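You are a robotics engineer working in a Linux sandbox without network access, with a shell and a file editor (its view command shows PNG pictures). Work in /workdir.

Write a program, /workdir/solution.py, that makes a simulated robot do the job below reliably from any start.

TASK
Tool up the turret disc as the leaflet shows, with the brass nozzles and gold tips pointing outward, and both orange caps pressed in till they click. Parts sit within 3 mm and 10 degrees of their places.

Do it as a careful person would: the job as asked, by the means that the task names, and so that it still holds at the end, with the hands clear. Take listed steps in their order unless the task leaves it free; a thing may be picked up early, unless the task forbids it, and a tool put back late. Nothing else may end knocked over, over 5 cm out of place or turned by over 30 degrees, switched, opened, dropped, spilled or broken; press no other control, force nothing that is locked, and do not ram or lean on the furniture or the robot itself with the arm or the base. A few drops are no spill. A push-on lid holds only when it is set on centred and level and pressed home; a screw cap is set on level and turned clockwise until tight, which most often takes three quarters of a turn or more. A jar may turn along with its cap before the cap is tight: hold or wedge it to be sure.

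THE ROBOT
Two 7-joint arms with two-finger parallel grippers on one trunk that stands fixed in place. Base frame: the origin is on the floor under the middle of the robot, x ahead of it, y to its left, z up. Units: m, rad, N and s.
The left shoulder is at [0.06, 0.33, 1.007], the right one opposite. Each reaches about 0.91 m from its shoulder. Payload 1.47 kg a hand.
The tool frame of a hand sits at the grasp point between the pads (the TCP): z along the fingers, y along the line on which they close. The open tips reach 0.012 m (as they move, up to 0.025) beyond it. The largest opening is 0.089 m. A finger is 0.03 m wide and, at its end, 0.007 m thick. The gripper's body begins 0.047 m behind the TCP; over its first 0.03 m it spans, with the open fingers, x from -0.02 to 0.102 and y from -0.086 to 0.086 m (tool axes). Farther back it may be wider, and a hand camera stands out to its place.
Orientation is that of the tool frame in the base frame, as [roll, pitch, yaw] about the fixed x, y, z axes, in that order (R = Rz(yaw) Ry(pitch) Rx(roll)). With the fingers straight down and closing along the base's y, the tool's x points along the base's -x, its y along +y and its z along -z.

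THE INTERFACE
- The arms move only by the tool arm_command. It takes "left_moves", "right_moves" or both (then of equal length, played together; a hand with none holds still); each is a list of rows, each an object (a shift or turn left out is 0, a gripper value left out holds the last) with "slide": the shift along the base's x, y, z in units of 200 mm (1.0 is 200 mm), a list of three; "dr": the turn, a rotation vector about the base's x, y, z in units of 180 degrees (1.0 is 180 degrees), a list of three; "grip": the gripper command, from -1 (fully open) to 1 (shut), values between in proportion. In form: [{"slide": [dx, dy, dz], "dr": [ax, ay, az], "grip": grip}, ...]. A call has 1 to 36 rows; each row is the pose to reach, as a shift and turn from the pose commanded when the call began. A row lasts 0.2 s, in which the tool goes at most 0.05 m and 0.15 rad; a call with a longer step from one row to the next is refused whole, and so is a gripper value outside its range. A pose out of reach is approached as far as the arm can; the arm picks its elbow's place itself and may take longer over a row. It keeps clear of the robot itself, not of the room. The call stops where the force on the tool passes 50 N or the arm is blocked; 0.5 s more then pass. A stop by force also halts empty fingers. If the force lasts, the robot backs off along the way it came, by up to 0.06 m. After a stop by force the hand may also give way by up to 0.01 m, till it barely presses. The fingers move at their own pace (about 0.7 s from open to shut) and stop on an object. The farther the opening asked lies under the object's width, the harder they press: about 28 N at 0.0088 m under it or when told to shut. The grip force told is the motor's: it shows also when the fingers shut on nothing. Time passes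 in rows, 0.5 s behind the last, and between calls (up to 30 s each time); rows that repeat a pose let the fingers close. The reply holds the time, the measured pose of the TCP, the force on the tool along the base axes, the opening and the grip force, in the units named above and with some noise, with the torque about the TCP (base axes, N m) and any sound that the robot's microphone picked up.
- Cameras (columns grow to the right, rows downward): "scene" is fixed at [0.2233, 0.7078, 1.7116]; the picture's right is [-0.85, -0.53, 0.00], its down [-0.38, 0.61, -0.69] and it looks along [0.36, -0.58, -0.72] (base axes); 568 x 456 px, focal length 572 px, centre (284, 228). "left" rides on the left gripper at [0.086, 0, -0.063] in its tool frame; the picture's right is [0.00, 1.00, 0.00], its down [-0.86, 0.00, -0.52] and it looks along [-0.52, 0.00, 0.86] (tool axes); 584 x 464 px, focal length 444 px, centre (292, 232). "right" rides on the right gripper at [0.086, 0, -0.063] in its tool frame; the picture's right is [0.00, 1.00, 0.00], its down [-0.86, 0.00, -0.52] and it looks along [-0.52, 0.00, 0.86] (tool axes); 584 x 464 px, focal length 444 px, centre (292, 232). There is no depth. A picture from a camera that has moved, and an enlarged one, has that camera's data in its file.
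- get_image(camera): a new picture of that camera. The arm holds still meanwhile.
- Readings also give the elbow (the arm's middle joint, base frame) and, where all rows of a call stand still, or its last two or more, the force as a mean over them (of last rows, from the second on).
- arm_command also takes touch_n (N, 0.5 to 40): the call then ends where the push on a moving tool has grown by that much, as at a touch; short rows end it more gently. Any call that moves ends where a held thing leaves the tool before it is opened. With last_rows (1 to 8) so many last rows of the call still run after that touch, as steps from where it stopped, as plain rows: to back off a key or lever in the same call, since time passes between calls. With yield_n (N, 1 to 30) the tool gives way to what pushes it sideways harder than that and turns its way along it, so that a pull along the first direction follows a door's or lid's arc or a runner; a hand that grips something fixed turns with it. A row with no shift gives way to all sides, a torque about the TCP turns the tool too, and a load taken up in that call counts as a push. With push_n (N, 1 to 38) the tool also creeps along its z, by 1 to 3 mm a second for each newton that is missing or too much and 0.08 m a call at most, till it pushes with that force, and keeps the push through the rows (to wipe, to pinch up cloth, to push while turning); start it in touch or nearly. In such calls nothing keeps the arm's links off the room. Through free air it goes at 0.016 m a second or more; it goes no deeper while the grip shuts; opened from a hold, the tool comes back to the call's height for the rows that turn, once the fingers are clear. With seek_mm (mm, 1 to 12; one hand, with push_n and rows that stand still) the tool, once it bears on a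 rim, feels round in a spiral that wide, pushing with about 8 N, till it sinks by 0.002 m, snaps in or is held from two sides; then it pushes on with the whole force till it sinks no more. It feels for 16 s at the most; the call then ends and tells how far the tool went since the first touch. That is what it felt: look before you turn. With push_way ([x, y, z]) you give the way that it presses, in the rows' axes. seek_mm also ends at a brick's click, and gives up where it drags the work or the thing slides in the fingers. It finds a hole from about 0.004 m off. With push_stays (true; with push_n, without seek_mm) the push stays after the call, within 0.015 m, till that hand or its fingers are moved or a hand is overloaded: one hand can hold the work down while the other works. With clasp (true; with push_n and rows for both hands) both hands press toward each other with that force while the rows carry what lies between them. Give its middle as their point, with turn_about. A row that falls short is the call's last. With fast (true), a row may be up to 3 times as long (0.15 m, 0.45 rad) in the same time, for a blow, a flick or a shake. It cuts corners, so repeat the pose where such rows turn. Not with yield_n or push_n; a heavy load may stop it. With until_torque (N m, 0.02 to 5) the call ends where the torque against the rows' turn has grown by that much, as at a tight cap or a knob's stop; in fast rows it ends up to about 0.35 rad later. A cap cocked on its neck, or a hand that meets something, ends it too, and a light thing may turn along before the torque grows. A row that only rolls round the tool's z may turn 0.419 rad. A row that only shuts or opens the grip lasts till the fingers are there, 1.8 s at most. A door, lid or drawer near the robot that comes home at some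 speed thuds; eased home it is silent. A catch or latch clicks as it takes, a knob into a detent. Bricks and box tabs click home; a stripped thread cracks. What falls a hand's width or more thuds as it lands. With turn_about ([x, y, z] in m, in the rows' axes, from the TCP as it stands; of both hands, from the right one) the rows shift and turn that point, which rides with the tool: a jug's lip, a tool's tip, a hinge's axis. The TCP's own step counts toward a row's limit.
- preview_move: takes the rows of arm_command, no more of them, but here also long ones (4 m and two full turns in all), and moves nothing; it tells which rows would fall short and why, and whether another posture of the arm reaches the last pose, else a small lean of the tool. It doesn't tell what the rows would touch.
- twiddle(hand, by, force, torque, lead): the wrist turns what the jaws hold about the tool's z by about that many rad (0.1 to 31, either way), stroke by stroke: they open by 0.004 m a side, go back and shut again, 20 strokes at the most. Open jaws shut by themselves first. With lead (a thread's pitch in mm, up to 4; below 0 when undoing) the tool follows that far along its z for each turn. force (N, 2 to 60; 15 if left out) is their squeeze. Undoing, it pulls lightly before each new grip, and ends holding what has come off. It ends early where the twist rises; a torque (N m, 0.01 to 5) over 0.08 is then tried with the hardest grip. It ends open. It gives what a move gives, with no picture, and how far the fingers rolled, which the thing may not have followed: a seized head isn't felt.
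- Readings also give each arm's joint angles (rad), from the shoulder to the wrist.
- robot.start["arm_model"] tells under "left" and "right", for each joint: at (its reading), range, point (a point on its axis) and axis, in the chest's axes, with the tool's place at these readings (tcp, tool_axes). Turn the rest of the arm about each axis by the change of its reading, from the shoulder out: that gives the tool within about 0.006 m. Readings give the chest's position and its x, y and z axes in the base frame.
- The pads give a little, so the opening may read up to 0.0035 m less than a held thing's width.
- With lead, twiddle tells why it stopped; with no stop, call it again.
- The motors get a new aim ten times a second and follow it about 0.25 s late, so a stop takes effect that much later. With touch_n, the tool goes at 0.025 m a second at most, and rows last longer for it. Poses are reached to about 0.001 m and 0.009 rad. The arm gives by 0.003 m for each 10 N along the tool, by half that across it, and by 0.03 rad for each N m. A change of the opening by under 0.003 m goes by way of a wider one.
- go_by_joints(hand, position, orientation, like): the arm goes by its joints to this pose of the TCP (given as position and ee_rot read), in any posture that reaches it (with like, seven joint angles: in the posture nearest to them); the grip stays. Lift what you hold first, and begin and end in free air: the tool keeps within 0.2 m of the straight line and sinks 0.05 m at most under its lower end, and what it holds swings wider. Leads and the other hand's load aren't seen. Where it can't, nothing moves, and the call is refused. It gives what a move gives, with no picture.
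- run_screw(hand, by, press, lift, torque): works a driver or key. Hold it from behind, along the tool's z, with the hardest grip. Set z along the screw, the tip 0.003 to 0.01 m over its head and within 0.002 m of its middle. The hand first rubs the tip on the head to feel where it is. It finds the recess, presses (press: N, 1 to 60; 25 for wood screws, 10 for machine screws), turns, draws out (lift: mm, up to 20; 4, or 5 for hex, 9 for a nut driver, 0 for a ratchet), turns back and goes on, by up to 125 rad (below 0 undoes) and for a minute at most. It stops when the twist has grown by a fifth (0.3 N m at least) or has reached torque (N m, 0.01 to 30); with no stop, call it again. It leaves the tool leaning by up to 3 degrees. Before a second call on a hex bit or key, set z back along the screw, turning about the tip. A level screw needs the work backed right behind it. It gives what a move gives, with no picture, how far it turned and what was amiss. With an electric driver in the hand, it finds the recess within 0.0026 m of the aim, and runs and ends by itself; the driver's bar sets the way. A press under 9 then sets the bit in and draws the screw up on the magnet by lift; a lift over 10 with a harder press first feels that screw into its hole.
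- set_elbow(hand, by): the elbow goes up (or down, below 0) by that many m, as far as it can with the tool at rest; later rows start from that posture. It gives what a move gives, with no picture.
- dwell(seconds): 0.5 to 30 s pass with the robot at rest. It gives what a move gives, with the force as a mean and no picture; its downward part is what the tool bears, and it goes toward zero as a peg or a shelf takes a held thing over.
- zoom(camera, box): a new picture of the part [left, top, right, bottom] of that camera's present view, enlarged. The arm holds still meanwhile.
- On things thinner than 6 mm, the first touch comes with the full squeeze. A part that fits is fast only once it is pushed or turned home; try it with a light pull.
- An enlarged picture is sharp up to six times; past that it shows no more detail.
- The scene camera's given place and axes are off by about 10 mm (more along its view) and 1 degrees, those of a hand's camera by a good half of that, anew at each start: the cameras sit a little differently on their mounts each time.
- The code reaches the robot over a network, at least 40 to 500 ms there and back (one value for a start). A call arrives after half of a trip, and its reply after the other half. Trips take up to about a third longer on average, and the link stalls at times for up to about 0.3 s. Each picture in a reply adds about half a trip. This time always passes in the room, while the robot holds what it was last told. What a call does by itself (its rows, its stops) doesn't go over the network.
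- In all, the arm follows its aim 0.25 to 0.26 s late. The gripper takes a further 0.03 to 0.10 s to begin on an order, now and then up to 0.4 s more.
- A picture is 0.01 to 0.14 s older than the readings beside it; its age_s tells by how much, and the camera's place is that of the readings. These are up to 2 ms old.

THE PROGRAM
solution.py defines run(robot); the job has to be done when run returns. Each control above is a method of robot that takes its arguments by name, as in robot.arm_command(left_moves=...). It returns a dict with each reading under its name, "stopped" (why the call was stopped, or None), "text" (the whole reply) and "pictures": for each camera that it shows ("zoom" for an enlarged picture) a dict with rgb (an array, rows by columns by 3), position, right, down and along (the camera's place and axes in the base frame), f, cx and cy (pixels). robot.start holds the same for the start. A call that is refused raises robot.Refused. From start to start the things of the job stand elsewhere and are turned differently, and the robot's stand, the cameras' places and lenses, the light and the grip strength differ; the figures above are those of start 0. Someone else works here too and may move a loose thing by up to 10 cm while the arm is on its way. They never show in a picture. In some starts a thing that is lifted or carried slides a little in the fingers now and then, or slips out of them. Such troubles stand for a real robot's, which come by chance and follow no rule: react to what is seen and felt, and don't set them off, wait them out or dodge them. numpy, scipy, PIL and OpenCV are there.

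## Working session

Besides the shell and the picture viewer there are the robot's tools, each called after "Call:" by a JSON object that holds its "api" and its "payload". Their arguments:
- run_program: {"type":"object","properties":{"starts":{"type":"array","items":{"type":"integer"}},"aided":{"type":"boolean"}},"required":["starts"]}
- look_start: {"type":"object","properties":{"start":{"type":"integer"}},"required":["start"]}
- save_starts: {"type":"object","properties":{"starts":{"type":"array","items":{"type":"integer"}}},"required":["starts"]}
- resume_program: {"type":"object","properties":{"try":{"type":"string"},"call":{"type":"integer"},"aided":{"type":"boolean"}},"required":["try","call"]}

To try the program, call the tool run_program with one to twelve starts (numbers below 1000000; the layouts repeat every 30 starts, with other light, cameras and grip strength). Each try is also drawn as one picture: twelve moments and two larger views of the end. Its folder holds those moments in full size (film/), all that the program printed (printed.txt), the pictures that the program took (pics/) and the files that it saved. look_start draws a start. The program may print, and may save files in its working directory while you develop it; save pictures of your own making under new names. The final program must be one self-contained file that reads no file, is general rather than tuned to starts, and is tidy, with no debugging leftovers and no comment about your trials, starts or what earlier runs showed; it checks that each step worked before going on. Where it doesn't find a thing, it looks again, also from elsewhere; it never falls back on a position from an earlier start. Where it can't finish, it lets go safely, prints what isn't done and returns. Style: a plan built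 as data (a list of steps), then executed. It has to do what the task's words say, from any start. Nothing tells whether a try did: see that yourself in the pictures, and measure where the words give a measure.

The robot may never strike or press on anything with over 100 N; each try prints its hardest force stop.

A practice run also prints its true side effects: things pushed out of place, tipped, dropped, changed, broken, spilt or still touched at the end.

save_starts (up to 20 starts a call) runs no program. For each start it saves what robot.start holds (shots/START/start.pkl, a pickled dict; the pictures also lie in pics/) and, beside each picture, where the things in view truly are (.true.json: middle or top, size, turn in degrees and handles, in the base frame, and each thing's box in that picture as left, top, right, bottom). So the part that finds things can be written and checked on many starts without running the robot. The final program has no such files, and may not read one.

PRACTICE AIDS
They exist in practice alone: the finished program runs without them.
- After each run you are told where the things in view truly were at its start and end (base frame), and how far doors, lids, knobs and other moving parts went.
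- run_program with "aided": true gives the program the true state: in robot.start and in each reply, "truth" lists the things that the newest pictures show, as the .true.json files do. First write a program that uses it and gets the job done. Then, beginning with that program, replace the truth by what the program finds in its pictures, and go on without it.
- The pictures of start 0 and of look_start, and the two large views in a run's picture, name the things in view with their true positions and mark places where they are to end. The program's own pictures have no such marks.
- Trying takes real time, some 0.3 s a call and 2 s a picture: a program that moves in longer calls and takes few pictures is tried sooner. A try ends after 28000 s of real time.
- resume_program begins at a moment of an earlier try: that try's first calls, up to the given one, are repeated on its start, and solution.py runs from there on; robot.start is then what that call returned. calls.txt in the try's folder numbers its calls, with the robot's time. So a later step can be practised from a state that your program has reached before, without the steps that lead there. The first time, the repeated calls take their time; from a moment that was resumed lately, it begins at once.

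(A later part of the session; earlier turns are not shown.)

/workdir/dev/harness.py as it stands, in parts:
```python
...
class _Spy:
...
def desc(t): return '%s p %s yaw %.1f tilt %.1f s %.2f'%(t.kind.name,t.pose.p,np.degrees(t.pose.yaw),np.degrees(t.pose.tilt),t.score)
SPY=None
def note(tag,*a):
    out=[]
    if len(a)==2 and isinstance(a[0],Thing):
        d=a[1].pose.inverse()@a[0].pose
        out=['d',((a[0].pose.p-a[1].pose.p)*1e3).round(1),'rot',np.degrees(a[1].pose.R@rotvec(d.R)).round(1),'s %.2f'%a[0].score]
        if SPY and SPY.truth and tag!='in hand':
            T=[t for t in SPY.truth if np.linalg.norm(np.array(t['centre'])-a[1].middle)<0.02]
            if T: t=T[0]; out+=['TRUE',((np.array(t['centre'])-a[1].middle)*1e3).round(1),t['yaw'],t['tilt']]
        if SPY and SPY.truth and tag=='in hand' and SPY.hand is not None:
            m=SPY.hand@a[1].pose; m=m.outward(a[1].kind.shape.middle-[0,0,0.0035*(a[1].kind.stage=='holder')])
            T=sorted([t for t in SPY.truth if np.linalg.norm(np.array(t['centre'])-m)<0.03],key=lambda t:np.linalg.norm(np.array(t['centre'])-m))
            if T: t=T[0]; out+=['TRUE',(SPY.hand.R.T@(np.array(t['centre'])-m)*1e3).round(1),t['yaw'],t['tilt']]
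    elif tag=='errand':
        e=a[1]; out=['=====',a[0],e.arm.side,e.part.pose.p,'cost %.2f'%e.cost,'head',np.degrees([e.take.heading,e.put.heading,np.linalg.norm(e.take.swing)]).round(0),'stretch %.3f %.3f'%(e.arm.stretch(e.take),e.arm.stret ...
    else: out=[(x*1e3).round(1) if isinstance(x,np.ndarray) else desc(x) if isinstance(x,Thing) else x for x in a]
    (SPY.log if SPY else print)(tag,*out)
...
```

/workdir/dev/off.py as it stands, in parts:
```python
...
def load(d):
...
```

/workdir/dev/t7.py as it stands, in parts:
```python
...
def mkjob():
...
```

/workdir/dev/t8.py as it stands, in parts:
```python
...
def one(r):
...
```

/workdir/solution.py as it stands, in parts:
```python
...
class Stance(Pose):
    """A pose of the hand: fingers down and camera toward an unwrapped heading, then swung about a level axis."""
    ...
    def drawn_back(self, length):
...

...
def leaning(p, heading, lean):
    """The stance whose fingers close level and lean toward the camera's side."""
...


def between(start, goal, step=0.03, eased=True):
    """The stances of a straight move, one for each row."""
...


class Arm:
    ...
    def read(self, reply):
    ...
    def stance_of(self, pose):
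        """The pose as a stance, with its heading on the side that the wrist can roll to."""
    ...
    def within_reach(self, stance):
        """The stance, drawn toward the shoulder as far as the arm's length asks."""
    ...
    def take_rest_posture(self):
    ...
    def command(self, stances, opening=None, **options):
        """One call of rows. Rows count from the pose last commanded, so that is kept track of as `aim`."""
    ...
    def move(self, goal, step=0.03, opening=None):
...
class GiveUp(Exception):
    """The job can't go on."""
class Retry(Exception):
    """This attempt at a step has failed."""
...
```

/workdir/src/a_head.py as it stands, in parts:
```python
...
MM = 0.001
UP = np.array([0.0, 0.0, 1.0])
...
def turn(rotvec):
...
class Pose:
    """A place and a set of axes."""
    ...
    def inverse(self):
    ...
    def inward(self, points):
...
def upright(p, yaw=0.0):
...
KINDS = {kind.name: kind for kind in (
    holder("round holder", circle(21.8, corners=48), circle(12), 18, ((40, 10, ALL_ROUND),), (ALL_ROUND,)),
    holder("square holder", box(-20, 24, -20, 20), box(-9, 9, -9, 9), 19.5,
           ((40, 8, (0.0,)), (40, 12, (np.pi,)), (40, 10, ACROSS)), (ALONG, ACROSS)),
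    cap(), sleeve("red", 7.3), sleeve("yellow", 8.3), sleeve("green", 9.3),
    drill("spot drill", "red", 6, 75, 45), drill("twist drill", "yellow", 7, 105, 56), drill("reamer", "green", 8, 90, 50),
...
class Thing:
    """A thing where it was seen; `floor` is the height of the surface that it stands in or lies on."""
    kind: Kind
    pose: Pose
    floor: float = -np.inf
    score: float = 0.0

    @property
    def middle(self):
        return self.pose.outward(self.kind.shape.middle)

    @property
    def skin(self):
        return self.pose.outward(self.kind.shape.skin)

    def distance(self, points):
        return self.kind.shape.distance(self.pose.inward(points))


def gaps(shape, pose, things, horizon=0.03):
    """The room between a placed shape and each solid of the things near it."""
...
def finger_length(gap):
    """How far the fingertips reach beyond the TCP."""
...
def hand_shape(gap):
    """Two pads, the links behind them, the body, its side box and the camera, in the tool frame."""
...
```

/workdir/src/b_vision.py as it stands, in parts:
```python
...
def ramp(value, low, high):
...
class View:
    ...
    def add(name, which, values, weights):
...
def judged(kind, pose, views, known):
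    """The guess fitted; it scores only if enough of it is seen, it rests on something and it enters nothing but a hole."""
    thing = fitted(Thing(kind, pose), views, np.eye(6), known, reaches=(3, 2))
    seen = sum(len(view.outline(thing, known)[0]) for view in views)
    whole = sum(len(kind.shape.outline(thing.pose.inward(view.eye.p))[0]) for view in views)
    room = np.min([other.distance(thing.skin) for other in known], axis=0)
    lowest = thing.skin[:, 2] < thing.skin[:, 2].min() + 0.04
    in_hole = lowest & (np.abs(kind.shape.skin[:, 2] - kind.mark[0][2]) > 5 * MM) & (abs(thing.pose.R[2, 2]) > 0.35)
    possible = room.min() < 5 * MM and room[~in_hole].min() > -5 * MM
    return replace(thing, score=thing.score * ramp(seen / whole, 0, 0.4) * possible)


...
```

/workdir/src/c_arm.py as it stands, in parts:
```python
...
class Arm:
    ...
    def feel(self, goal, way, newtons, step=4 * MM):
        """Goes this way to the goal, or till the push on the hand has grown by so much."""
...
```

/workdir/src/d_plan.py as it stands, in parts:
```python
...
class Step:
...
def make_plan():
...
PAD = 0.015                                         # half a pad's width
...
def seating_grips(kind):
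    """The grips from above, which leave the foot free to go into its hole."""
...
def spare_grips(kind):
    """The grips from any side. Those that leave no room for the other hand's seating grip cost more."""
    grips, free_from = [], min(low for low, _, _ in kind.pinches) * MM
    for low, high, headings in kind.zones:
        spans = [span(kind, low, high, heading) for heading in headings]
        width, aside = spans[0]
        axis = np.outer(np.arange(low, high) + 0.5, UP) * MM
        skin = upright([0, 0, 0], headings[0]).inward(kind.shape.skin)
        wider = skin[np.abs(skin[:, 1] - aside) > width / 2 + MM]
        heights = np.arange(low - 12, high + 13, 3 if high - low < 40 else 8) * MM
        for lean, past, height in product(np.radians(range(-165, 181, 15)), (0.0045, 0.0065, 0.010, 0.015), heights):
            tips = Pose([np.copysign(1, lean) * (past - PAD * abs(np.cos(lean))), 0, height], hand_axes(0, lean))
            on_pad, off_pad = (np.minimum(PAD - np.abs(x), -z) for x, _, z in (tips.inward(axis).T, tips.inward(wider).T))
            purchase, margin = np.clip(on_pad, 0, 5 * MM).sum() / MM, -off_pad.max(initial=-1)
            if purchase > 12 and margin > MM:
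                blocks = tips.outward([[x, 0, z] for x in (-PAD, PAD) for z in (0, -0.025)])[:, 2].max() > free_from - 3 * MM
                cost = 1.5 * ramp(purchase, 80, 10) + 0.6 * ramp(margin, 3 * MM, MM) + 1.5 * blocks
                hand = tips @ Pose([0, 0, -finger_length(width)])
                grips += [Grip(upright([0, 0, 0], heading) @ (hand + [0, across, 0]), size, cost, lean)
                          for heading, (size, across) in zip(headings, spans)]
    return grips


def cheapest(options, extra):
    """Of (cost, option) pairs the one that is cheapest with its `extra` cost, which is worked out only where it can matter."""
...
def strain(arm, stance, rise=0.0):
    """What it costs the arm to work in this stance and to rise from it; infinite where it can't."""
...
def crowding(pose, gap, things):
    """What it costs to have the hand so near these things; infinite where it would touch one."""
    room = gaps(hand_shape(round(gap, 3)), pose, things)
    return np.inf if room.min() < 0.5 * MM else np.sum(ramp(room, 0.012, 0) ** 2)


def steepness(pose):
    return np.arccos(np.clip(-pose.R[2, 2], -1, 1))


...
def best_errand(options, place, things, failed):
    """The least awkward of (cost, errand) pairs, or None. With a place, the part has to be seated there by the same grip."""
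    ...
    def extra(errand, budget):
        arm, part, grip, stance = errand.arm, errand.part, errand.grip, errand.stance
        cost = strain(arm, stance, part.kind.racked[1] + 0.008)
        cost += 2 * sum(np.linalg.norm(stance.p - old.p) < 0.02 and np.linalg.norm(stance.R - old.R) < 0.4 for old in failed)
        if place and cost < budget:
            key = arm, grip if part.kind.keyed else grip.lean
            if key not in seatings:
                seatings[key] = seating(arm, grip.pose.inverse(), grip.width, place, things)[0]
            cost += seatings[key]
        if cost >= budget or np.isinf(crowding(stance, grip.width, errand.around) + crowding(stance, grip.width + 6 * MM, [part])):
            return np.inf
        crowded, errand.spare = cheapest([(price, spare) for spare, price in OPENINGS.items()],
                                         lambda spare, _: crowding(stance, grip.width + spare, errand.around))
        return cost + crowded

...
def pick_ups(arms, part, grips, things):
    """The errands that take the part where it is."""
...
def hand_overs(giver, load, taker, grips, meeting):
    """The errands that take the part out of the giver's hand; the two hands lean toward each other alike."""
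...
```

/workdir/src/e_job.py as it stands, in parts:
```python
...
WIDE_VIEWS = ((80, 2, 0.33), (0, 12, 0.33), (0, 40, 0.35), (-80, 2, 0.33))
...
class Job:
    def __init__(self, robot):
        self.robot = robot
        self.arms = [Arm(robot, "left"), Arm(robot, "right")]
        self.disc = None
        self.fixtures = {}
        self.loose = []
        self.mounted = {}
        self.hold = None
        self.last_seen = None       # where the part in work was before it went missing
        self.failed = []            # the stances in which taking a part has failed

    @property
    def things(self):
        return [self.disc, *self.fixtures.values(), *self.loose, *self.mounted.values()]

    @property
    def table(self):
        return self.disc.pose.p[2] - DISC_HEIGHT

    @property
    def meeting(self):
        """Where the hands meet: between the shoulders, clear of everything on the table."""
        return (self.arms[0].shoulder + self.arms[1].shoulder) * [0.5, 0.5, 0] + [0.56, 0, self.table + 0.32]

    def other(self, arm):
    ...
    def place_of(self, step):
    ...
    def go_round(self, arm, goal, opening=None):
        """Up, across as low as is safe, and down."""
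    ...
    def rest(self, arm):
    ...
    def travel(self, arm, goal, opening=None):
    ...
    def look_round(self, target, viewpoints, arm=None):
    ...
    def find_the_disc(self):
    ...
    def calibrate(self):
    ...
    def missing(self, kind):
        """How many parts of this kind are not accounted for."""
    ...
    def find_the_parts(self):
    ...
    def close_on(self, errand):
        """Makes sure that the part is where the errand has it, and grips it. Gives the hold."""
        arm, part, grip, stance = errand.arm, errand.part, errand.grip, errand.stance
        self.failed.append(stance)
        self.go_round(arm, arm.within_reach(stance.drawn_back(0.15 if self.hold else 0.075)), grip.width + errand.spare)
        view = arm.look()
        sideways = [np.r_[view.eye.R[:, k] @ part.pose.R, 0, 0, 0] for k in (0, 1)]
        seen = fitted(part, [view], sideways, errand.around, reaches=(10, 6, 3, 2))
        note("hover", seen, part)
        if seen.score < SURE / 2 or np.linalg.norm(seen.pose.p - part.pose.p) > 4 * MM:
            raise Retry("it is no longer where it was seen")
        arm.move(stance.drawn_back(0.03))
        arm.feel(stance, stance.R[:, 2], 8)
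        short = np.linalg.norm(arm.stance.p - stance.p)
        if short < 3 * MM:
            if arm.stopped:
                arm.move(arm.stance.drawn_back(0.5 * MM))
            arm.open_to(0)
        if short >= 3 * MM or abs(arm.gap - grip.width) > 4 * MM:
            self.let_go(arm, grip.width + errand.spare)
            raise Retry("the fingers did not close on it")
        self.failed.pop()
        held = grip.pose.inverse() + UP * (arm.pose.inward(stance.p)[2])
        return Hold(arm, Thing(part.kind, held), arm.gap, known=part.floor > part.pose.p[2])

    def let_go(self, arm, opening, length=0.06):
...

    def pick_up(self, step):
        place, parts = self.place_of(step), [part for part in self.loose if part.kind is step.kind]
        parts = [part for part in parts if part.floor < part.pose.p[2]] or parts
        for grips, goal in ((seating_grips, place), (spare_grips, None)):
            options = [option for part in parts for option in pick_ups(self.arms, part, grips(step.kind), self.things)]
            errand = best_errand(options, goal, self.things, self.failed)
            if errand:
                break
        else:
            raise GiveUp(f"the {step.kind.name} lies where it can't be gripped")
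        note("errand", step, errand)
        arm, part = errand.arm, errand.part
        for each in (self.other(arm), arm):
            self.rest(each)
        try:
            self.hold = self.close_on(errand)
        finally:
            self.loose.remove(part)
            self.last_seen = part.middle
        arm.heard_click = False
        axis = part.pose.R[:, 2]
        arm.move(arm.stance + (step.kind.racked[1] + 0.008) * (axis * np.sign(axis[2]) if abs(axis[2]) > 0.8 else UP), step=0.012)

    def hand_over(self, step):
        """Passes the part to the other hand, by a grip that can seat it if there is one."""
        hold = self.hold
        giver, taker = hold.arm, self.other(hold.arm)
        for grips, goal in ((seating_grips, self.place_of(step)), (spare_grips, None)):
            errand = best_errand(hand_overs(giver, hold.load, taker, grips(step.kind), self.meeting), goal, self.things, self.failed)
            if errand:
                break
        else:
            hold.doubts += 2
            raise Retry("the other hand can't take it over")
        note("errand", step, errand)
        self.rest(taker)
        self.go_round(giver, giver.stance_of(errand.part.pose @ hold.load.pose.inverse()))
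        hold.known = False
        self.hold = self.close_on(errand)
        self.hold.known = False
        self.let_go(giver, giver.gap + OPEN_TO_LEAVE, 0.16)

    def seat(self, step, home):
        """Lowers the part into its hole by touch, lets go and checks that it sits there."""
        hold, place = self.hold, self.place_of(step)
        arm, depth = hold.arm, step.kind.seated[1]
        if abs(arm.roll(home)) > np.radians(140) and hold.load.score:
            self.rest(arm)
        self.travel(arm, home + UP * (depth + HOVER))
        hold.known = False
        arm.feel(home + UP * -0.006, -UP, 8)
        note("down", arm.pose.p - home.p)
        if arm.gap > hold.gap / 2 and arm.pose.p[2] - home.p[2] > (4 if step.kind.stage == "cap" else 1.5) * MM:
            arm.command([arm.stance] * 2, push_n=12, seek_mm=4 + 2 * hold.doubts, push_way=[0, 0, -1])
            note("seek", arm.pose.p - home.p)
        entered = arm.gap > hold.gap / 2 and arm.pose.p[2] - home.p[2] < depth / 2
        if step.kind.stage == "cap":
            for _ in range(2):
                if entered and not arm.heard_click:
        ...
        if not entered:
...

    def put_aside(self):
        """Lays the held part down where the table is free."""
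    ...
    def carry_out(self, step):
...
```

View /workdir/pics/a.png

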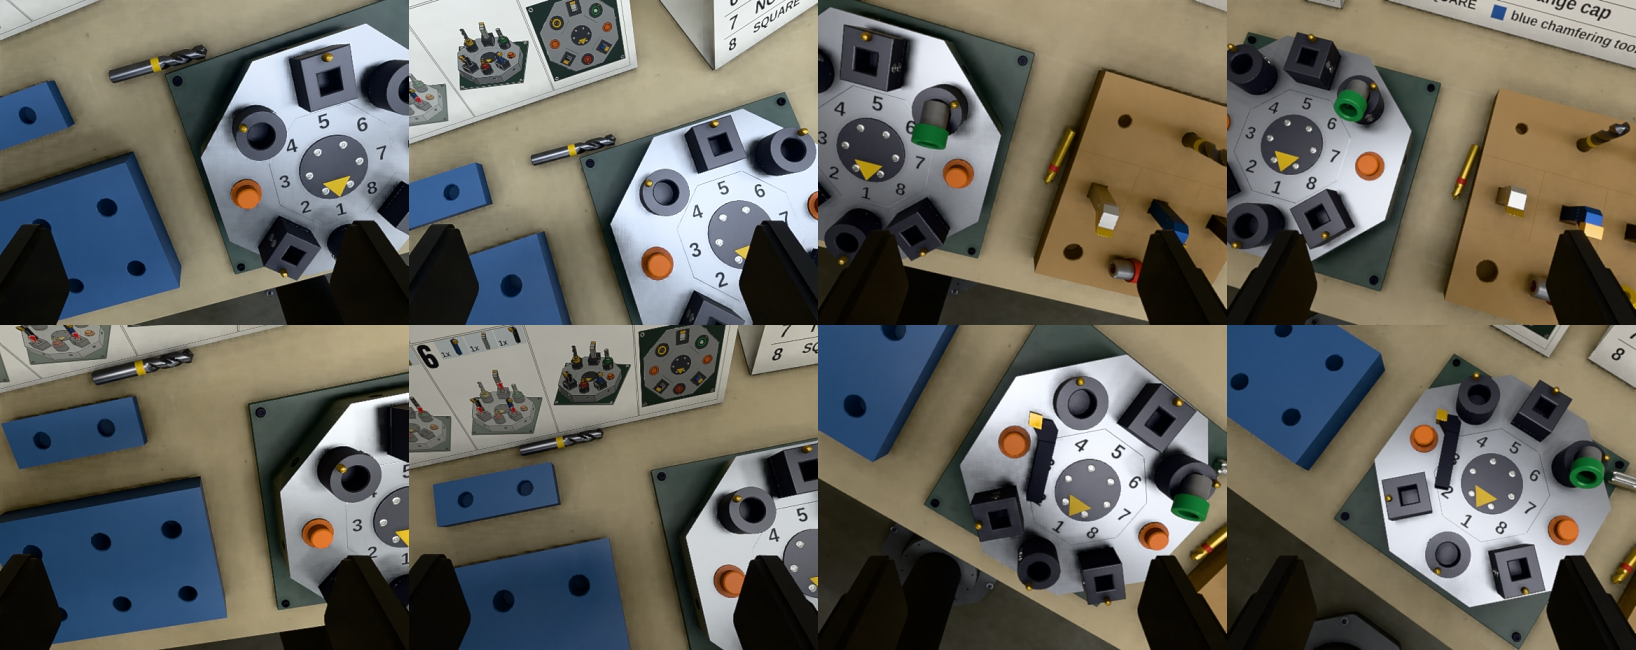

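```bash
cd /workdir && python - <<'EOF'
s=open('src/d_plan.py').read()
s=s.replace("(0.0045, 0.0065, 0.010, 0.015)","(0.0028, 0.0045, 0.0065, 0.010, 0.015)")
s=s.replace('''    """What it costs to have the hand so near these things; infinite where it would touch one."""
    room = gaps(hand_shape(round(gap, 3)), pose, things)
    return np.inf if room.min() < 0.5 * MM else np.sum(ramp(room, 0.012, 0) ** 2)''','''    """What it costs to have the hand so near these things; infinite where it would more than graze one."""
    room = gaps(hand_shape(round(gap, 3)), pose, things)
    return np.inf if room.min() < -MM else np.sum(ramp(room, 0.012, 0) ** 2 + 4 * ramp(room, MM, -MM))''')
s=s.replace('''        cost += 2 * sum(np.linalg.norm(stance.p - old.p) < 0.02 and np.linalg.norm(stance.R - old.R) < 0.4 for old in failed)
''','''        cost += tried_before(stance, failed)
''')
s=s.replace('''        if cost >= budget or np.isinf(crowding(stance, grip.width, errand.around) + crowding(stance, grip.width + 6 * MM, [part])):
''','''        if cost >= budget or np.isinf(crowding(stance, grip.width, errand.around)) or \\
                gaps(hand_shape(round(grip.width + 6 * MM, 3)), stance, [part]).min() < 0.5 * MM:
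''')
s=s.replace('''def steepness(pose):''','''def tried_before(stance, failed):
    return 2 * sum(np.linalg.norm(stance.p - old.p) < 0.02 and np.linalg.norm(stance.R - old.R) < 0.4 for old in failed)


def steepness(pose):''')
s+='''

STROKE = 0.016                  # of the fingertips over a part, which rolls half as far


def best_nudge(arms, part, things, failed):
    """The arm, the stance and the way in which shut fingertips, set on the part, draw it into the open."""
    around, skin, options = [thing for thing in things if thing is not part], part.skin, []
    bearing = np.arctan2(*part.pose.R[1::-1, 2])
    for arm, quarter in product(arms, range(4)):
        way = turn(UP * (bearing + quarter * np.pi / 2))[:, 0]
        moved = part.pose + way * STROKE
        beyond = np.linalg.norm((part.middle + way * STROKE - arm.shoulder)[:2]) - 0.62
        gain = 2 * np.sum(ramp(gaps(part.kind.shape, moved, around), 0.03, -0.005)) + 100 * max(beyond - 0.1, 0) + 10 * abs(beyond)
        outward = arm.bearing(part.middle)
        for along, heading, lean in product((0, -0.3, 0.3), range(4), np.radians([0, 10, 20, 30])):
            point = part.pose.outward(part.kind.shape.middle * [1, 1, 1 + along])
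            point[2] = skin[np.linalg.norm((skin - point)[:, :2], axis=1) < 0.012, 2].max(initial=point[2])
            stance = arm.stance_of(Stance(point, bearing + heading * np.pi / 2, leaning(point, outward, lean).swing))
            corners = np.array([[x, y, finger_length(0)] for x in (-PAD, PAD) for y in (-0.007, 0.007)]) @ stance.R.T
            stance = stance + -(corners[np.argsort(corners @ way)[:2]].mean(axis=0) + 4 * MM * way)
            cost = gain + (quarter % 2 == 0) + abs(along) + lean + strain(arm, stance, 0.03) + tried_before(stance, failed)
            options.append((cost, (arm, stance, way)))
    return cheapest(options, lambda nudge, _: sum(crowding(nudge[1] + nudge[2] * gone, 0.0, around) for gone in (0, 1.5 * STROKE)) / 4)[1]
'''
open('src/d_plan.py','w').write(s)

s=open('src/b_vision.py').read()
s=s.replace('''    possible = room.min() < 5 * MM and room[~in_hole].min() > -5 * MM
''','''    apart = min(np.linalg.norm(thing.middle - other.middle) for other in known)
    possible = room.min() < 5 * MM and room[~in_hole].min() > -5 * MM and apart > 0.012
''')
open('src/b_vision.py','w').write(s)

s=open('src/e_job.py').read()
s=s.replace('''        self.failed.append(stance)
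        self.go_round(arm, arm.within_reach(stance.drawn_back(0.15 if self.hold else 0.075)), grip.width + errand.spare)''','''        standoff = 0.15 if self.hold else 0.075
        self.failed.append(stance)
        self.go_round(arm, arm.within_reach(stance.drawn_back(standoff)), grip.width + errand.spare)''')
s=s.replace('''            self.let_go(arm, grip.width + errand.spare)
            raise Retry("the fingers did not close on it")''','''            self.hemmed_in = short >= 3 * MM and not self.hold
            note("short", short * 1e3, arm.gap)
            self.let_go(arm, grip.width + errand.spare, standoff)
            raise Retry("the fingers did not close on it")''')
s=s.replace("held = grip.pose.inverse() + UP * (arm.pose.inward(stance.p)[2])","held = grip.pose.inverse() + arm.pose.inward(stance.p) * [1, 0, 1]")
s=s.replace(" and hold.load.score:",":")
s=s.replace('''        self.failed = []            # the stances''','''        self.hemmed_in = False      # whether something unseen kept the fingers from it
        self.failed = []            # the stances''')
a=s.index("    def pick_up(self"); b=s.index("    def hand_over(self")
s=s[:a]+'''    def pick_up(self, step):
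        """Takes a part for the step, a stray one first, and draws it out of its hole."""
        parts = [part for part in self.loose if part.kind is step.kind]
        strays = [part for part in parts if not part.in_hole]
        errand = self.choose(step, lambda grips: [option for part in strays or parts for option in pick_ups(self.arms, part, grips, self.things)])
        if strays and (self.hemmed_in or not errand):
            return self.nudge(strays[0])
        if not errand:
            raise GiveUp(f"no {step.kind.name} is within reach")
        arm, part = errand.arm, errand.part
        for each in (self.other(arm), arm):
            self.rest(each)
        try:
            self.hold = self.close_on(errand)
        finally:
            self.lose_sight_of(part)
        arm.heard_click = False
        axis = part.pose.R[:, 2]
        arm.move(arm.stance + (step.kind.racked[1] + 0.008) * (axis * np.sign(axis[2]) if abs(axis[2]) > 0.8 else UP), step=0.012)

    def choose(self, step, options):
        """The best errand by a grip that can seat the part, or else by any grip."""
        errand = (best_errand(options(seating_grips(step.kind)), self.place_of(step), self.things, self.failed)
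                  or best_errand(options(spare_grips(step.kind)), None, self.things, self.failed))
        note("errand", step, errand)
        return errand

    def lose_sight_of(self, part):
        self.loose.remove(part)
        self.last_seen = part.middle

    def nudge(self, part):
        """Draws a part that can't be gripped into the open, in two strokes."""
        nudge = best_nudge(self.arms, part, self.things, self.failed)
        if not nudge:
            raise GiveUp(f"the {part.kind.name} lies where it can't be gripped")
        arm, stance, way = nudge
        note("nudge", arm.side, stance.p, way)
        self.failed.append(stance)
        self.hemmed_in = False
        try:
            self.travel(arm, arm.within_reach(stance + UP * 0.03), 0.0)
            for start in (stance, stance + way * STROKE / 2):
                arm.move(start + UP * 0.012)
                arm.feel(start + UP * -0.005, -UP, 3, step=2 * MM)
                arm.command(between(arm.stance, arm.stance + way * STROKE, 2 * MM, eased=False), push_n=4, push_way=[0, 0, -1])
                arm.move(arm.stance + UP * 0.012, step=4 * MM)
        finally:
            self.lose_sight_of(part)

'''+s[b:]
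s=s.replace('''        for grips, goal in ((seating_grips, self.place_of(step)), (spare_grips, None)):
            errand = best_errand(hand_overs(giver, hold.load, taker, grips(step.kind), self.meeting), goal, self.things, self.failed)
            if errand:
                break
        else:
            hold.doubts += 2
            raise Retry("the other hand can't take it over")
        note("errand", step, errand)
''','''        errand = self.choose(step, lambda grips: hand_overs(giver, hold.load, taker, grips, self.meeting))
        if not errand:
            hold.doubts += 2
            raise Retry("the other hand can't take it over")
''')
s=s.replace("known=part.floor > part.pose.p[2])","known=part.in_hole)")
open('src/e_job.py','w').write(s)
s=open('src/a_head.py').read()
s=s.replace('''    @property
    def skin(self):''','''    @property
    def in_hole(self):
        return self.floor > self.pose.p[2]

    @property
    def skin(self):''').replace('''`floor` is the height of the surface that it stands in or lies on."""''','''`floor` is the height of the rim of the hole that it is known to stand in."""''')
open('src/a_head.py','w').write(s)

s=open('dev/harness.py').read()
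a=s.index("    elif tag=='errand':"); b=s.index("    else: out=[(x*1e3)")
s=s[:a]+'''    elif tag=='errand' and a[1]:
        e=a[1]; out=['=====',a[0],e.arm.side,e.part.pose.p,'tilt %.0f head %.0f lean %.0f glean %.0f spare %.0f gcost %.1f w %.1f'%(*np.degrees([e.part.pose.tilt,e.stance.heading,steepness(e.stance),e.grip.lean]),e.spare*1e3,e.grip.cost,e.grip.width*1e3)]
'''+s[b:]
a=s.index("        if SPY and SPY.truth and tag!='in hand':"); b=s.index("    elif tag=='errand'")
s=s[:a]+"        out+=true_near(a[0])\n"+s[b:]
s=s.replace("else desc(x) if isinstance(x,Thing)","else desc(x)+' '+' '.join(map(str,true_near(x))) if isinstance(x,Thing)")
s=s.replace("SPY=None\n",'''SPY=None
def true_near(t):
    if not(SPY and SPY.truth and t.kind.stage): return []
    m=t.pose.outward(t.kind.shape.middle-[0,0,0.0035*(t.kind.stage=='holder')])
    T=sorted([x for x in SPY.truth if t.kind.name in x['name']],key=lambda x:np.linalg.norm(np.array(x['centre'])-m))
    return ['TRUE',((np.array(T[0]['centre'])-m)*1e3).round(1),T[0]['yaw'],T[0]['tilt'],'(%.0f %.0f)'%(np.degrees(t.pose.yaw),np.degrees(t.pose.tilt))] if T else ['TRUE none']
''')
open('dev/harness.py','w').write(s)
EOF
cat > dev/e14.py <<'EOF'
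DROP=0.45
def run(robot):
    global SPY
    import time
    robot=SPY=_Spy(robot); job=Job(robot); plan=make_plan()
    rng=np.random.default_rng(int(abs(robot.start['left_position'][0])*1e4+robot.start['pictures']['scene']['f']*100)+SEED)
    for a in job.arms: a.take_rest_posture()
    job.find_the_disc(); job.calibrate(); job.find_the_parts()
    note('disc',job.disc); _pk.dump({a.side:(a.camera.on_hand.p,a.camera.on_hand.R,a.camera.mount) for a in job.arms},open('cams.pkl','wb'))
    note('missing',[k.name for k in KINDS.values() if job.missing(k)])
    todo=set(); seat=job.seat; travel=job.travel; adv=job.advance; sf=open('states.pkl','wb')
    def seat2(step,home):
        if step in todo: todo.remove(step); robot.drop_rows=int(rng.integers(3,22)); note('FORCED',step)
        try: seat(step,home)
        finally: robot.drop_rows=None
    def adv2(step):
        h=job.hold
        _pk.dump(dict(step=str(step),call=robot.calls,pic=robot.n,things=[(x.kind.name,x.pose.p,x.pose.R,x.floor) for x in job.things],hold=h and (h.arm.side,h.load.pose.p,h.load.pose.R,h.gap,h.known)),sf); sf.flush()
        try: adv(step)
        except Exception as e: note('EXC',type(e).__name__,e); raise
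    job.seat=seat2; job.advance=adv2; bad=set(); t0=time.time()
    for step in plan:
        if step.station in bad: continue
        robot.tag=step.kind.name.replace(' ','_')+str(step.station); note('STEP',step,'%.0f'%(time.time()-t0))
        if rng.random()<DROP: todo.add(step)
        try: job.carry_out(step)
        except GiveUp as e:
            print('GIVEUP',step,e); bad.add(step.station)
            if job.hold: job.put_aside()
            if job.missing(step.kind)>0 : job.mounted[Step(step.kind,-len(bad))]=Thing(step.kind,upright([2,len(bad),0]))
            job.fixtures.update({t:t for t in job.loose if not t.in_hole}); job.loose=[t for t in job.loose if t.in_hole]
    robot.tag='end'; job.look_round(job.disc.pose.p+[0,0,0.04],WIDE_VIEWS[1:3])
    for a in job.arms: job.rest(a)
EOF
cat > dev/build.sh <<'EOF'
#!/bin/bash
cd /workdir; cat src/[a-z]_*.py dev/harness.py dev/$1.py > solution.py; echo "$2" >> solution.py; python -m pyflakes solution.py 2>/dev/null | head; python -c "import ast;ast.parse(open('solution.py').read())"
EOF
chmod +x dev/build.sh; dev/build.sh e14 "SEED=0"
cat > /tmp/d.py <<'EOF'
exec(open('dev/t8.py').read().split("if __name__")[0])
for r in pickle.load(open('dev/fallen.pkl','rb')):
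    c,F,ok=r
    if (c[0][14:],c[1]) not in [('3',4),('8',3),('8',4),('8',6)]: continue
    print(one(r))
    s=pickle.load(open(c[0]+'/states.pkl','rb'))[c[1]]; kind=KINDS[s['kind']]; job=mkjob()
    job.loose=[Thing(KINDS[n],Pose(p,R),f) for n,p,R,f in s['things'] if n in KINDS]
    part=Thing(kind,Pose(*F[0][:2])); n=best_nudge(job.arms,part,job.things,[]); print(n and (n[0].side,n[1].p,np.degrees([n[1].heading,steepness(n[1])]),n[2]))
EOF
python /tmp/d.py
```

```text
Traceback (most recent call last):
  File "/tmp/d.py", line 1, in <module>
    exec(open('dev/t8.py').read().split("if __name__")[0])
    ~~~~^^^^^^^^^^^^^^^^^^^^^^^^^^^^^^^^^^^^^^^^^^^^^^^^^^
  File "<string>", line 1
    exec(open('dev/t7.py').read().split("
                                        ^
SyntaxError: unterminated string literal (detected at line 1)
```

```bash
cd /workdir; ls; wc -l src/*.py dev/harness.py dev/e14.py; cat src/a_head.py
```

```text
dev
mont.py
pics
runs
shots
solution.py
src
start0
  341 src/a_head.py
  405 src/b_vision.py
  149 src/c_arm.py
  203 src/d_plan.py
  388 src/e_job.py
   55 dev/harness.py
   33 dev/e14.py
 1574 total
"""Tool up the turret disc as the leaflet and the station list show.

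The disc and the parts are found in the hand cameras' pictures by matching solid models to
the pictures' edges. Each step of the plan fetches one part, seats it by touch and checks it.
Lengths are in metres; a part's frame has its origin at its foot and x toward its nozzle or tip.
"""
from dataclasses import dataclass, replace
from functools import cache, cached_property
from itertools import product

import cv2
import numpy as np
from scipy import ndimage
from scipy.optimize import least_squares
from scipy.spatial.transform import Rotation

# ------------------------------------------------------------------ the job

STATION_LIST = {
    1: ("round holder", "red sleeve", "spot drill"),
    2: ("square holder", "roughing tool"),
    3: ("cap",),
    4: ("round holder", "yellow sleeve", "twist drill"),
    5: ("square holder", "finishing tool"),
    6: ("round holder", "green sleeve", "reamer"),
    7: ("cap",),
    8: ("square holder", "chamfering tool"),
}
LEAFLET_STAGES = ("holder", "cap", "sleeve", "drill", "turning tool")

# ------------------------------------------------------------------ geometry

MM = 0.001
UP = np.array([0.0, 0.0, 1.0])


def unit(v):
    return v / np.maximum(np.linalg.norm(v, axis=-1, keepdims=True), 1e-12)


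def turn(rotvec):
    return Rotation.from_rotvec(rotvec).as_matrix()


def rotvec(matrix):
    return Rotation.from_matrix(matrix).as_rotvec()


def wrap(angle):
    return (angle + np.pi) % (2 * np.pi) - np.pi


class Pose:
    """A place and a set of axes."""

    def __init__(self, p=(0, 0, 0), R=np.eye(3)):
        self.p, self.R = np.array(p, float), R

    def __matmul__(self, other):
        return Pose(self.p + self.R @ other.p, self.R @ other.R)

    def __add__(self, shift):
        return Pose(self.p + shift, self.R)

    def inverse(self):
        return Pose(-self.R.T @ self.p, self.R.T)

    def outward(self, points):
        return np.asarray(points) @ self.R.T + self.p

    def inward(self, points):
        return (np.asarray(points) - self.p) @ self.R

    def nudged(self, six):
        """Shifted and turned along its own axes."""
        return self @ Pose(six[:3], turn(six[3:]))

    @property
    def yaw(self):
        return np.arctan2(self.R[1, 0], self.R[0, 0])

    @property
    def tilt(self):
        return np.arccos(np.clip(self.R[2, 2], -1, 1))


def upright(p, yaw=0.0):
    return Pose(p, turn(UP * yaw))


def spaced(a, b, step):
    count = max(1, round(np.linalg.norm(b - a) / step))
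    return a + np.outer((np.arange(count) + 0.5) / count, b - a)


class Prism:
    """A convex outline (mm, anticlockwise) drawn out from low to high along the third of its axes."""

    def __init__(self, outline, low, high, colour=None, axes=np.eye(3), step=2.0, drawn=True):
        corners = np.column_stack([outline, np.zeros(len(outline))]) * MM
        ends = np.roll(corners, -1, axis=0)
        low, high, step = low * MM, high * MM, step * MM
        self.colour, self.flat, self.drawn = colour, low == high, drawn
        along = unit(ends - corners)
        sides = np.cross(along, UP)
        edges, faces = [], []
        middle = corners.mean(axis=0)
        for a, b, way, side, before in zip(corners, ends, along, sides, np.roll(sides, 1, axis=0)):
            rim = spaced(a, b, step)
            edges += [(p + UP * high, way, UP, UP if self.flat else side, True) for p in rim]
            faces += [(middle + 0.8 * (p - middle) + UP * high, UP) for p in rim[::2]]
            if not self.flat:
                edges += [(p + UP * low, way, -UP, side, True) for p in rim]
                edges += [(p, UP, before, side, before @ side < 0.9) for p in spaced(a + UP * low, a + UP * high, step)]
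                faces += [(middle + 0.8 * (p - middle) + UP * low, -UP) for p in rim[::2]]
                faces += [(p + UP * z, side) for p in rim[::2] for z in spaced(np.array([low]), np.array([high]), 3 * step)]
        self.points, self.ways, self.first, self.second = (np.array([e[i] for e in edges]) @ axes for i in range(4))
        self.sharp = np.array([e[4] for e in edges])
        self.spots, self.spot_normals = (np.array([f[i] for f in faces]) @ axes for i in range(2))
        skin = np.vstack([self.points, self.spots])
        self.skin = skin[np.unique(np.round(skin / (4 * MM)), axis=0, return_index=True)[1]]
        self.normals = np.vstack([sides, UP, -UP]) @ axes
        self.offsets = np.r_[np.sum(sides * corners, axis=1), high, -low]

    def distance(self, points):
        """How far the points lie outside (a lower bound)."""
        return np.max(points @ self.normals.T - self.offsets, axis=-1)

    def hides(self, points, eye):
        """Whether the prism lies between each point and the eye."""
        outside = points @ self.normals.T - self.offsets + 0.3 * MM
        rate = (eye - points) @ self.normals.T
        crossing = -outside / np.where(np.abs(rate) < 1e-9, 1e-9, rate)
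        enters = np.max(np.where(rate <= -1e-9, crossing, 0), axis=1)
        leaves = np.min(np.where(rate > -1e-9, crossing, 1), axis=1)
        return enters < leaves


class Shape:
    """Prisms joined into one body; flat ones are the rims of holes and markings."""

    def __init__(self, *prisms):
        self.prisms = prisms
        self.solids = [p for p in prisms if not p.flat]
        for name in ("points", "ways", "first", "second", "sharp"):
            setattr(self, name, np.concatenate([getattr(p, name) for p in prisms if p.drawn]))
        self.skin = np.vstack([p.skin for p in self.solids])
        self.middle = (self.skin.min(axis=0) + self.skin.max(axis=0)) / 2
        self.radius = np.linalg.norm(self.skin - self.middle, axis=1).max()

    def distance(self, points):
        return np.min([s.distance(points) for s in self.solids], axis=0)

    def hides(self, points, eye):
        return np.any([s.hides(points, eye) for s in self.solids], axis=0)

    def outline(self, eye):
        """The edge points that face the eye, with their directions."""
        first, second = (np.sum(n * (eye - self.points), axis=1) > 0 for n in (self.first, self.second))
        shown = (first ^ second) | (self.sharp & first & second)
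        return self.points[shown], self.ways[shown]


def circle(radius, x=0.0, y=0.0, corners=32):
    angles = (np.arange(corners) + 0.5) * 2 * np.pi / corners
    radius = radius * 2 / (1 + np.cos(np.pi / corners))
    return np.column_stack([x + radius * np.cos(angles), y + radius * np.sin(angles)])


def box(x0, x1, y0, y1):
    return np.array([[x0, y0], [x1, y0], [x1, y1], [x0, y1]], float)


SIDE_ON = np.array([[1.0, 0, 0], [0, 0, 1], [0, -1, 0]])    # outline in x and z, drawn out along y
FACE_ON = np.array([[0.0, 1, 0], [0, 0, 1], [1, 0, 0]])     # outline in y and z, drawn out along x

# ------------------------------------------------------------------ the things


ALL_ROUND = tuple(np.radians(np.arange(0, 360, 10)))
ALONG, ACROSS = (0.0, np.pi), (np.pi / 2, -np.pi / 2)


@dataclass(frozen=True, eq=False)
class Kind:
    """A kind of thing. Headings are those of the hand against the thing's x; pinches and zones are in mm."""
    name: str
    shape: Shape
    stage: str = None           # of the leaflet
    colour: str = None          # by which it is spotted
    keyed: bool = True          # whether its turn about its axis matters
    pinches: tuple = ()         # for seating it: the fingers' lowest corner over the foot and behind the axis, headings
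    zones: tuple = ()           # where else the pads can take it: from, to, headings
    racked: tuple = (0, 0)      # in its rack: foot over the table, length hidden
    seated: tuple = (0, 0)      # at its station: foot over the disc, length hidden

    @cached_property
    def mark(self):
        """The middle and the size of the patch by which it is spotted."""
        points = np.vstack([prism.points for prism in self.shape.prisms if prism.colour == self.colour])
        return (points.min(axis=0) + points.max(axis=0)) / 2, np.ptp(points, axis=0).max()


def holder(name, body, hole, nozzle, pinches, sides):
    shape = Shape(Prism(circle(9.5), 0, 32), Prism(body, 32, 66), Prism(hole, 66, 66),
                  Prism(circle(3.1, nozzle, corners=16), 66, 73, "yellow"))
    zones = ((0, 31, ALL_ROUND), *((33, 66, headings) for headings in sides))
    return Kind(name, shape, "holder", "yellow", True, pinches, zones, (0.008, 0.032), (-0.032, 0.032))


def cap():
    shape = Shape(Prism(circle(8), 0, 12, "orange"), Prism(circle(15.7), 12, 15.5, "orange"), Prism(circle(10.8), 15, 28, "orange"))
    zones = ((0, 11, ALL_ROUND), (12, 16, ALL_ROUND), (16, 28, ALL_ROUND))
    return Kind("cap", shape, "cap", "orange", False, ((17.2, 8, ALL_ROUND),), zones, (0.008, 0.012), (-0.012, 0.012))


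def sleeve(colour, bore):
    shape = Shape(Prism(circle(10.8), 0, 22), Prism(circle(14), 22, 36, colour), Prism(circle(bore), 36, 36))
    zones = ((0, 21, ALL_ROUND), (22, 36, ALL_ROUND))
    return Kind(f"{colour} sleeve", shape, "sleeve", colour, False, ((23.8, 8, ALL_ROUND),), zones, (0.010, 0.022), (0.012, 0.022))


def drill(name, colour, radius, length, low):
    shape = Shape(Prism(circle(radius - 0.2), 0, 46), Prism(circle(radius), 46, 54, colour),
                  Prism(circle(radius - 0.2), 54, length, drawn=False))
    zones = ((0, length - 8, ALL_ROUND),)
    return Kind(name, shape, "drill", colour, False, ((low, 8, ALL_ROUND),), zones, (0.008, 0.024), (0.008, 0.040))


def turning_tool(name, colour, insert):
    head = [[-8, 63], [8, 63], [17, 74.5], [13.5, 81], [-2, 81], [-8, 75]]
    shape = Shape(Prism(box(-8, 8, -8, 8), 0, 64, colour), Prism(np.array(head), -8, 8, colour, SIDE_ON),
                  Prism(np.array(insert), -8.5, 8.5, "yellow", SIDE_ON))
    pinches, zones = ((54, 1, (np.pi,)), (42, 22, (0.0,))), ((0, 75, ALONG), (0, 60, ACROSS))
    return Kind(name, shape, "turning tool", "yellow", True, pinches, zones, (0.008, 0.024), (0.008, 0.026))


KINDS = {kind.name: kind for kind in (
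    holder("round holder", circle(21.8, corners=48), circle(12), 18, ((40, 10, ALL_ROUND),), (ALL_ROUND,)),
    holder("square holder", box(-20, 24, -20, 20), box(-9, 9, -9, 9), 19.5,
           ((40, 8, (0.0,)), (40, 12, (np.pi,)), (40, 10, ACROSS)), (ALONG, ACROSS)),
    cap(), sleeve("red", 7.3), sleeve("yellow", 8.3), sleeve("green", 9.3),
    drill("spot drill", "red", 6, 75, 45), drill("twist drill", "yellow", 7, 105, 56), drill("reamer", "green", 8, 90, 50),
    turning_tool("roughing tool", "dark", [[8, 71], [20, 72.5], [21, 84.5], [9, 83]]),
    turning_tool("finishing tool", "silver", [[2, 66], [14.5, 72], [21, 84.5], [9, 78.5]]),
    turning_tool("chamfering tool", "blue", [[9, 72.5], [21, 72.5], [21, 84.5], [9, 84.5]]),
)}


def slab(name, length, width, height, step=8):
    return Kind(name, Shape(Prism(box(-length / 2, length / 2, -width / 2, width / 2), min(height, 0), max(height, 0), step=step)))


TABLE = slab("table", 2000, 3000, -50, step=1000)
BASE_PLATE = slab("base plate", 270, 270, 12)
RACKS = {slab("holder tray", 170, 240, 40): ("holder",), slab("cap tray", 50, 140, 20): ("cap",),
         slab("tool block", 255, 225, 32): ("sleeve", "drill", "turning tool")}

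DISC_HEIGHT = 0.056             # its top over the table
BORE_CIRCLE = 0.090
OCTAGON = circle(122.5 * (1 + 1 / np.cos(np.pi / 8)) / 2, corners=8)


def station_angle(station):
    """Stations run clockwise from the arrow."""
    return -(station - 1) * np.pi / 4


def bore_rim(station):
    rim = circle(11.6, BORE_CIRCLE / MM, corners=24)
    rim = rim[rim[:, 0] > BORE_CIRCLE / MM - 9.8]
    return Prism(rim @ turn(UP * station_angle(station))[:2, :2].T, 0, 0, step=4)


DISC = Kind("disc", Shape(
    Prism(OCTAGON, -44, 0, step=10, drawn=False), Prism(OCTAGON, 0, 0, step=5),
    Prism(circle(34, corners=48), 2.4, 2.4, step=4),
    Prism(np.array([[10.5, -13.5], [31, 0], [10.5, 13.5]]), 2.8, 2.8, "yellow"),
    *map(bore_rim, STATION_LIST)), colour="yellow")


@dataclass(eq=False)
class Thing:
    """A thing where it was seen; `floor` is the height of the rim of the hole that it is known to stand in."""
    kind: Kind
    pose: Pose
    floor: float = -np.inf
    score: float = 0.0

    @property
    def middle(self):
        return self.pose.outward(self.kind.shape.middle)

    @property
    def in_hole(self):
        return self.floor > self.pose.p[2]

    @property
    def skin(self):
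        return self.pose.outward(self.kind.shape.skin)

    def distance(self, points):
        return self.kind.shape.distance(self.pose.inward(points))


def gaps(shape, pose, things, horizon=0.03):
    """The room between a placed shape and each solid of the things near it."""
    skin = pose.outward(shape.skin)
    found = [horizon]
    for thing in things:
        near = skin[np.linalg.norm(skin - thing.middle, axis=1) < thing.kind.shape.radius + horizon]
        for solid in thing.kind.shape.solids if len(near) else ():
            found.append(min(solid.distance(thing.pose.inward(near)).min(),
                             shape.distance(pose.inward(thing.pose.outward(solid.skin))).min(), horizon))
    return np.array(found)


def hand_axes(heading, lean):
    """The tool's axes with the fingers down, the camera toward `heading` and the fingers leaning that way."""
    return turn(UP * heading) @ turn([0, -lean, 0]) @ np.diag([1.0, -1.0, -1.0])


WIDEST = 0.089


def finger_length(gap):
    """How far the fingertips reach beyond the TCP."""
    return 0.025 - 0.013 * (gap / WIDEST) ** 3


@cache
def hand_shape(gap):
    """Two pads, the links behind them, the body, its side box and the camera, in the tool frame."""
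    half, tip = gap / MM / 2, finger_length(gap) / MM
    pad = np.array([[half, tip - 45], [half + 15, tip - 45], [half + 13, tip - 8], [half + 7, tip], [half, tip]])
    link = np.array([[half, -50], [min(half + 52, 86), -50], [half + 16, tip - 45], [half, tip - 45]])
    fingers = [Prism(outline[::side] * [side, 1], -15, 15, axes=FACE_ON, step=4) for outline in (pad, link) for side in (1, -1)]
    body = np.array([[-40, -260], [40, -260], [38, -145], [30, -47], [-20, -47], [-38, -145]])
    camera = np.array([[34, -123], [84, -98], [104, -83], [88, -61], [67, -72], [30, -108]])
    return Shape(*fingers, Prism(body, -52, 52, axes=SIDE_ON, step=10), Prism(box(-54, -25, -18, 18), -116, -76, step=8),
                 Prism(camera, -25, 25, axes=SIDE_ON, step=8))
```

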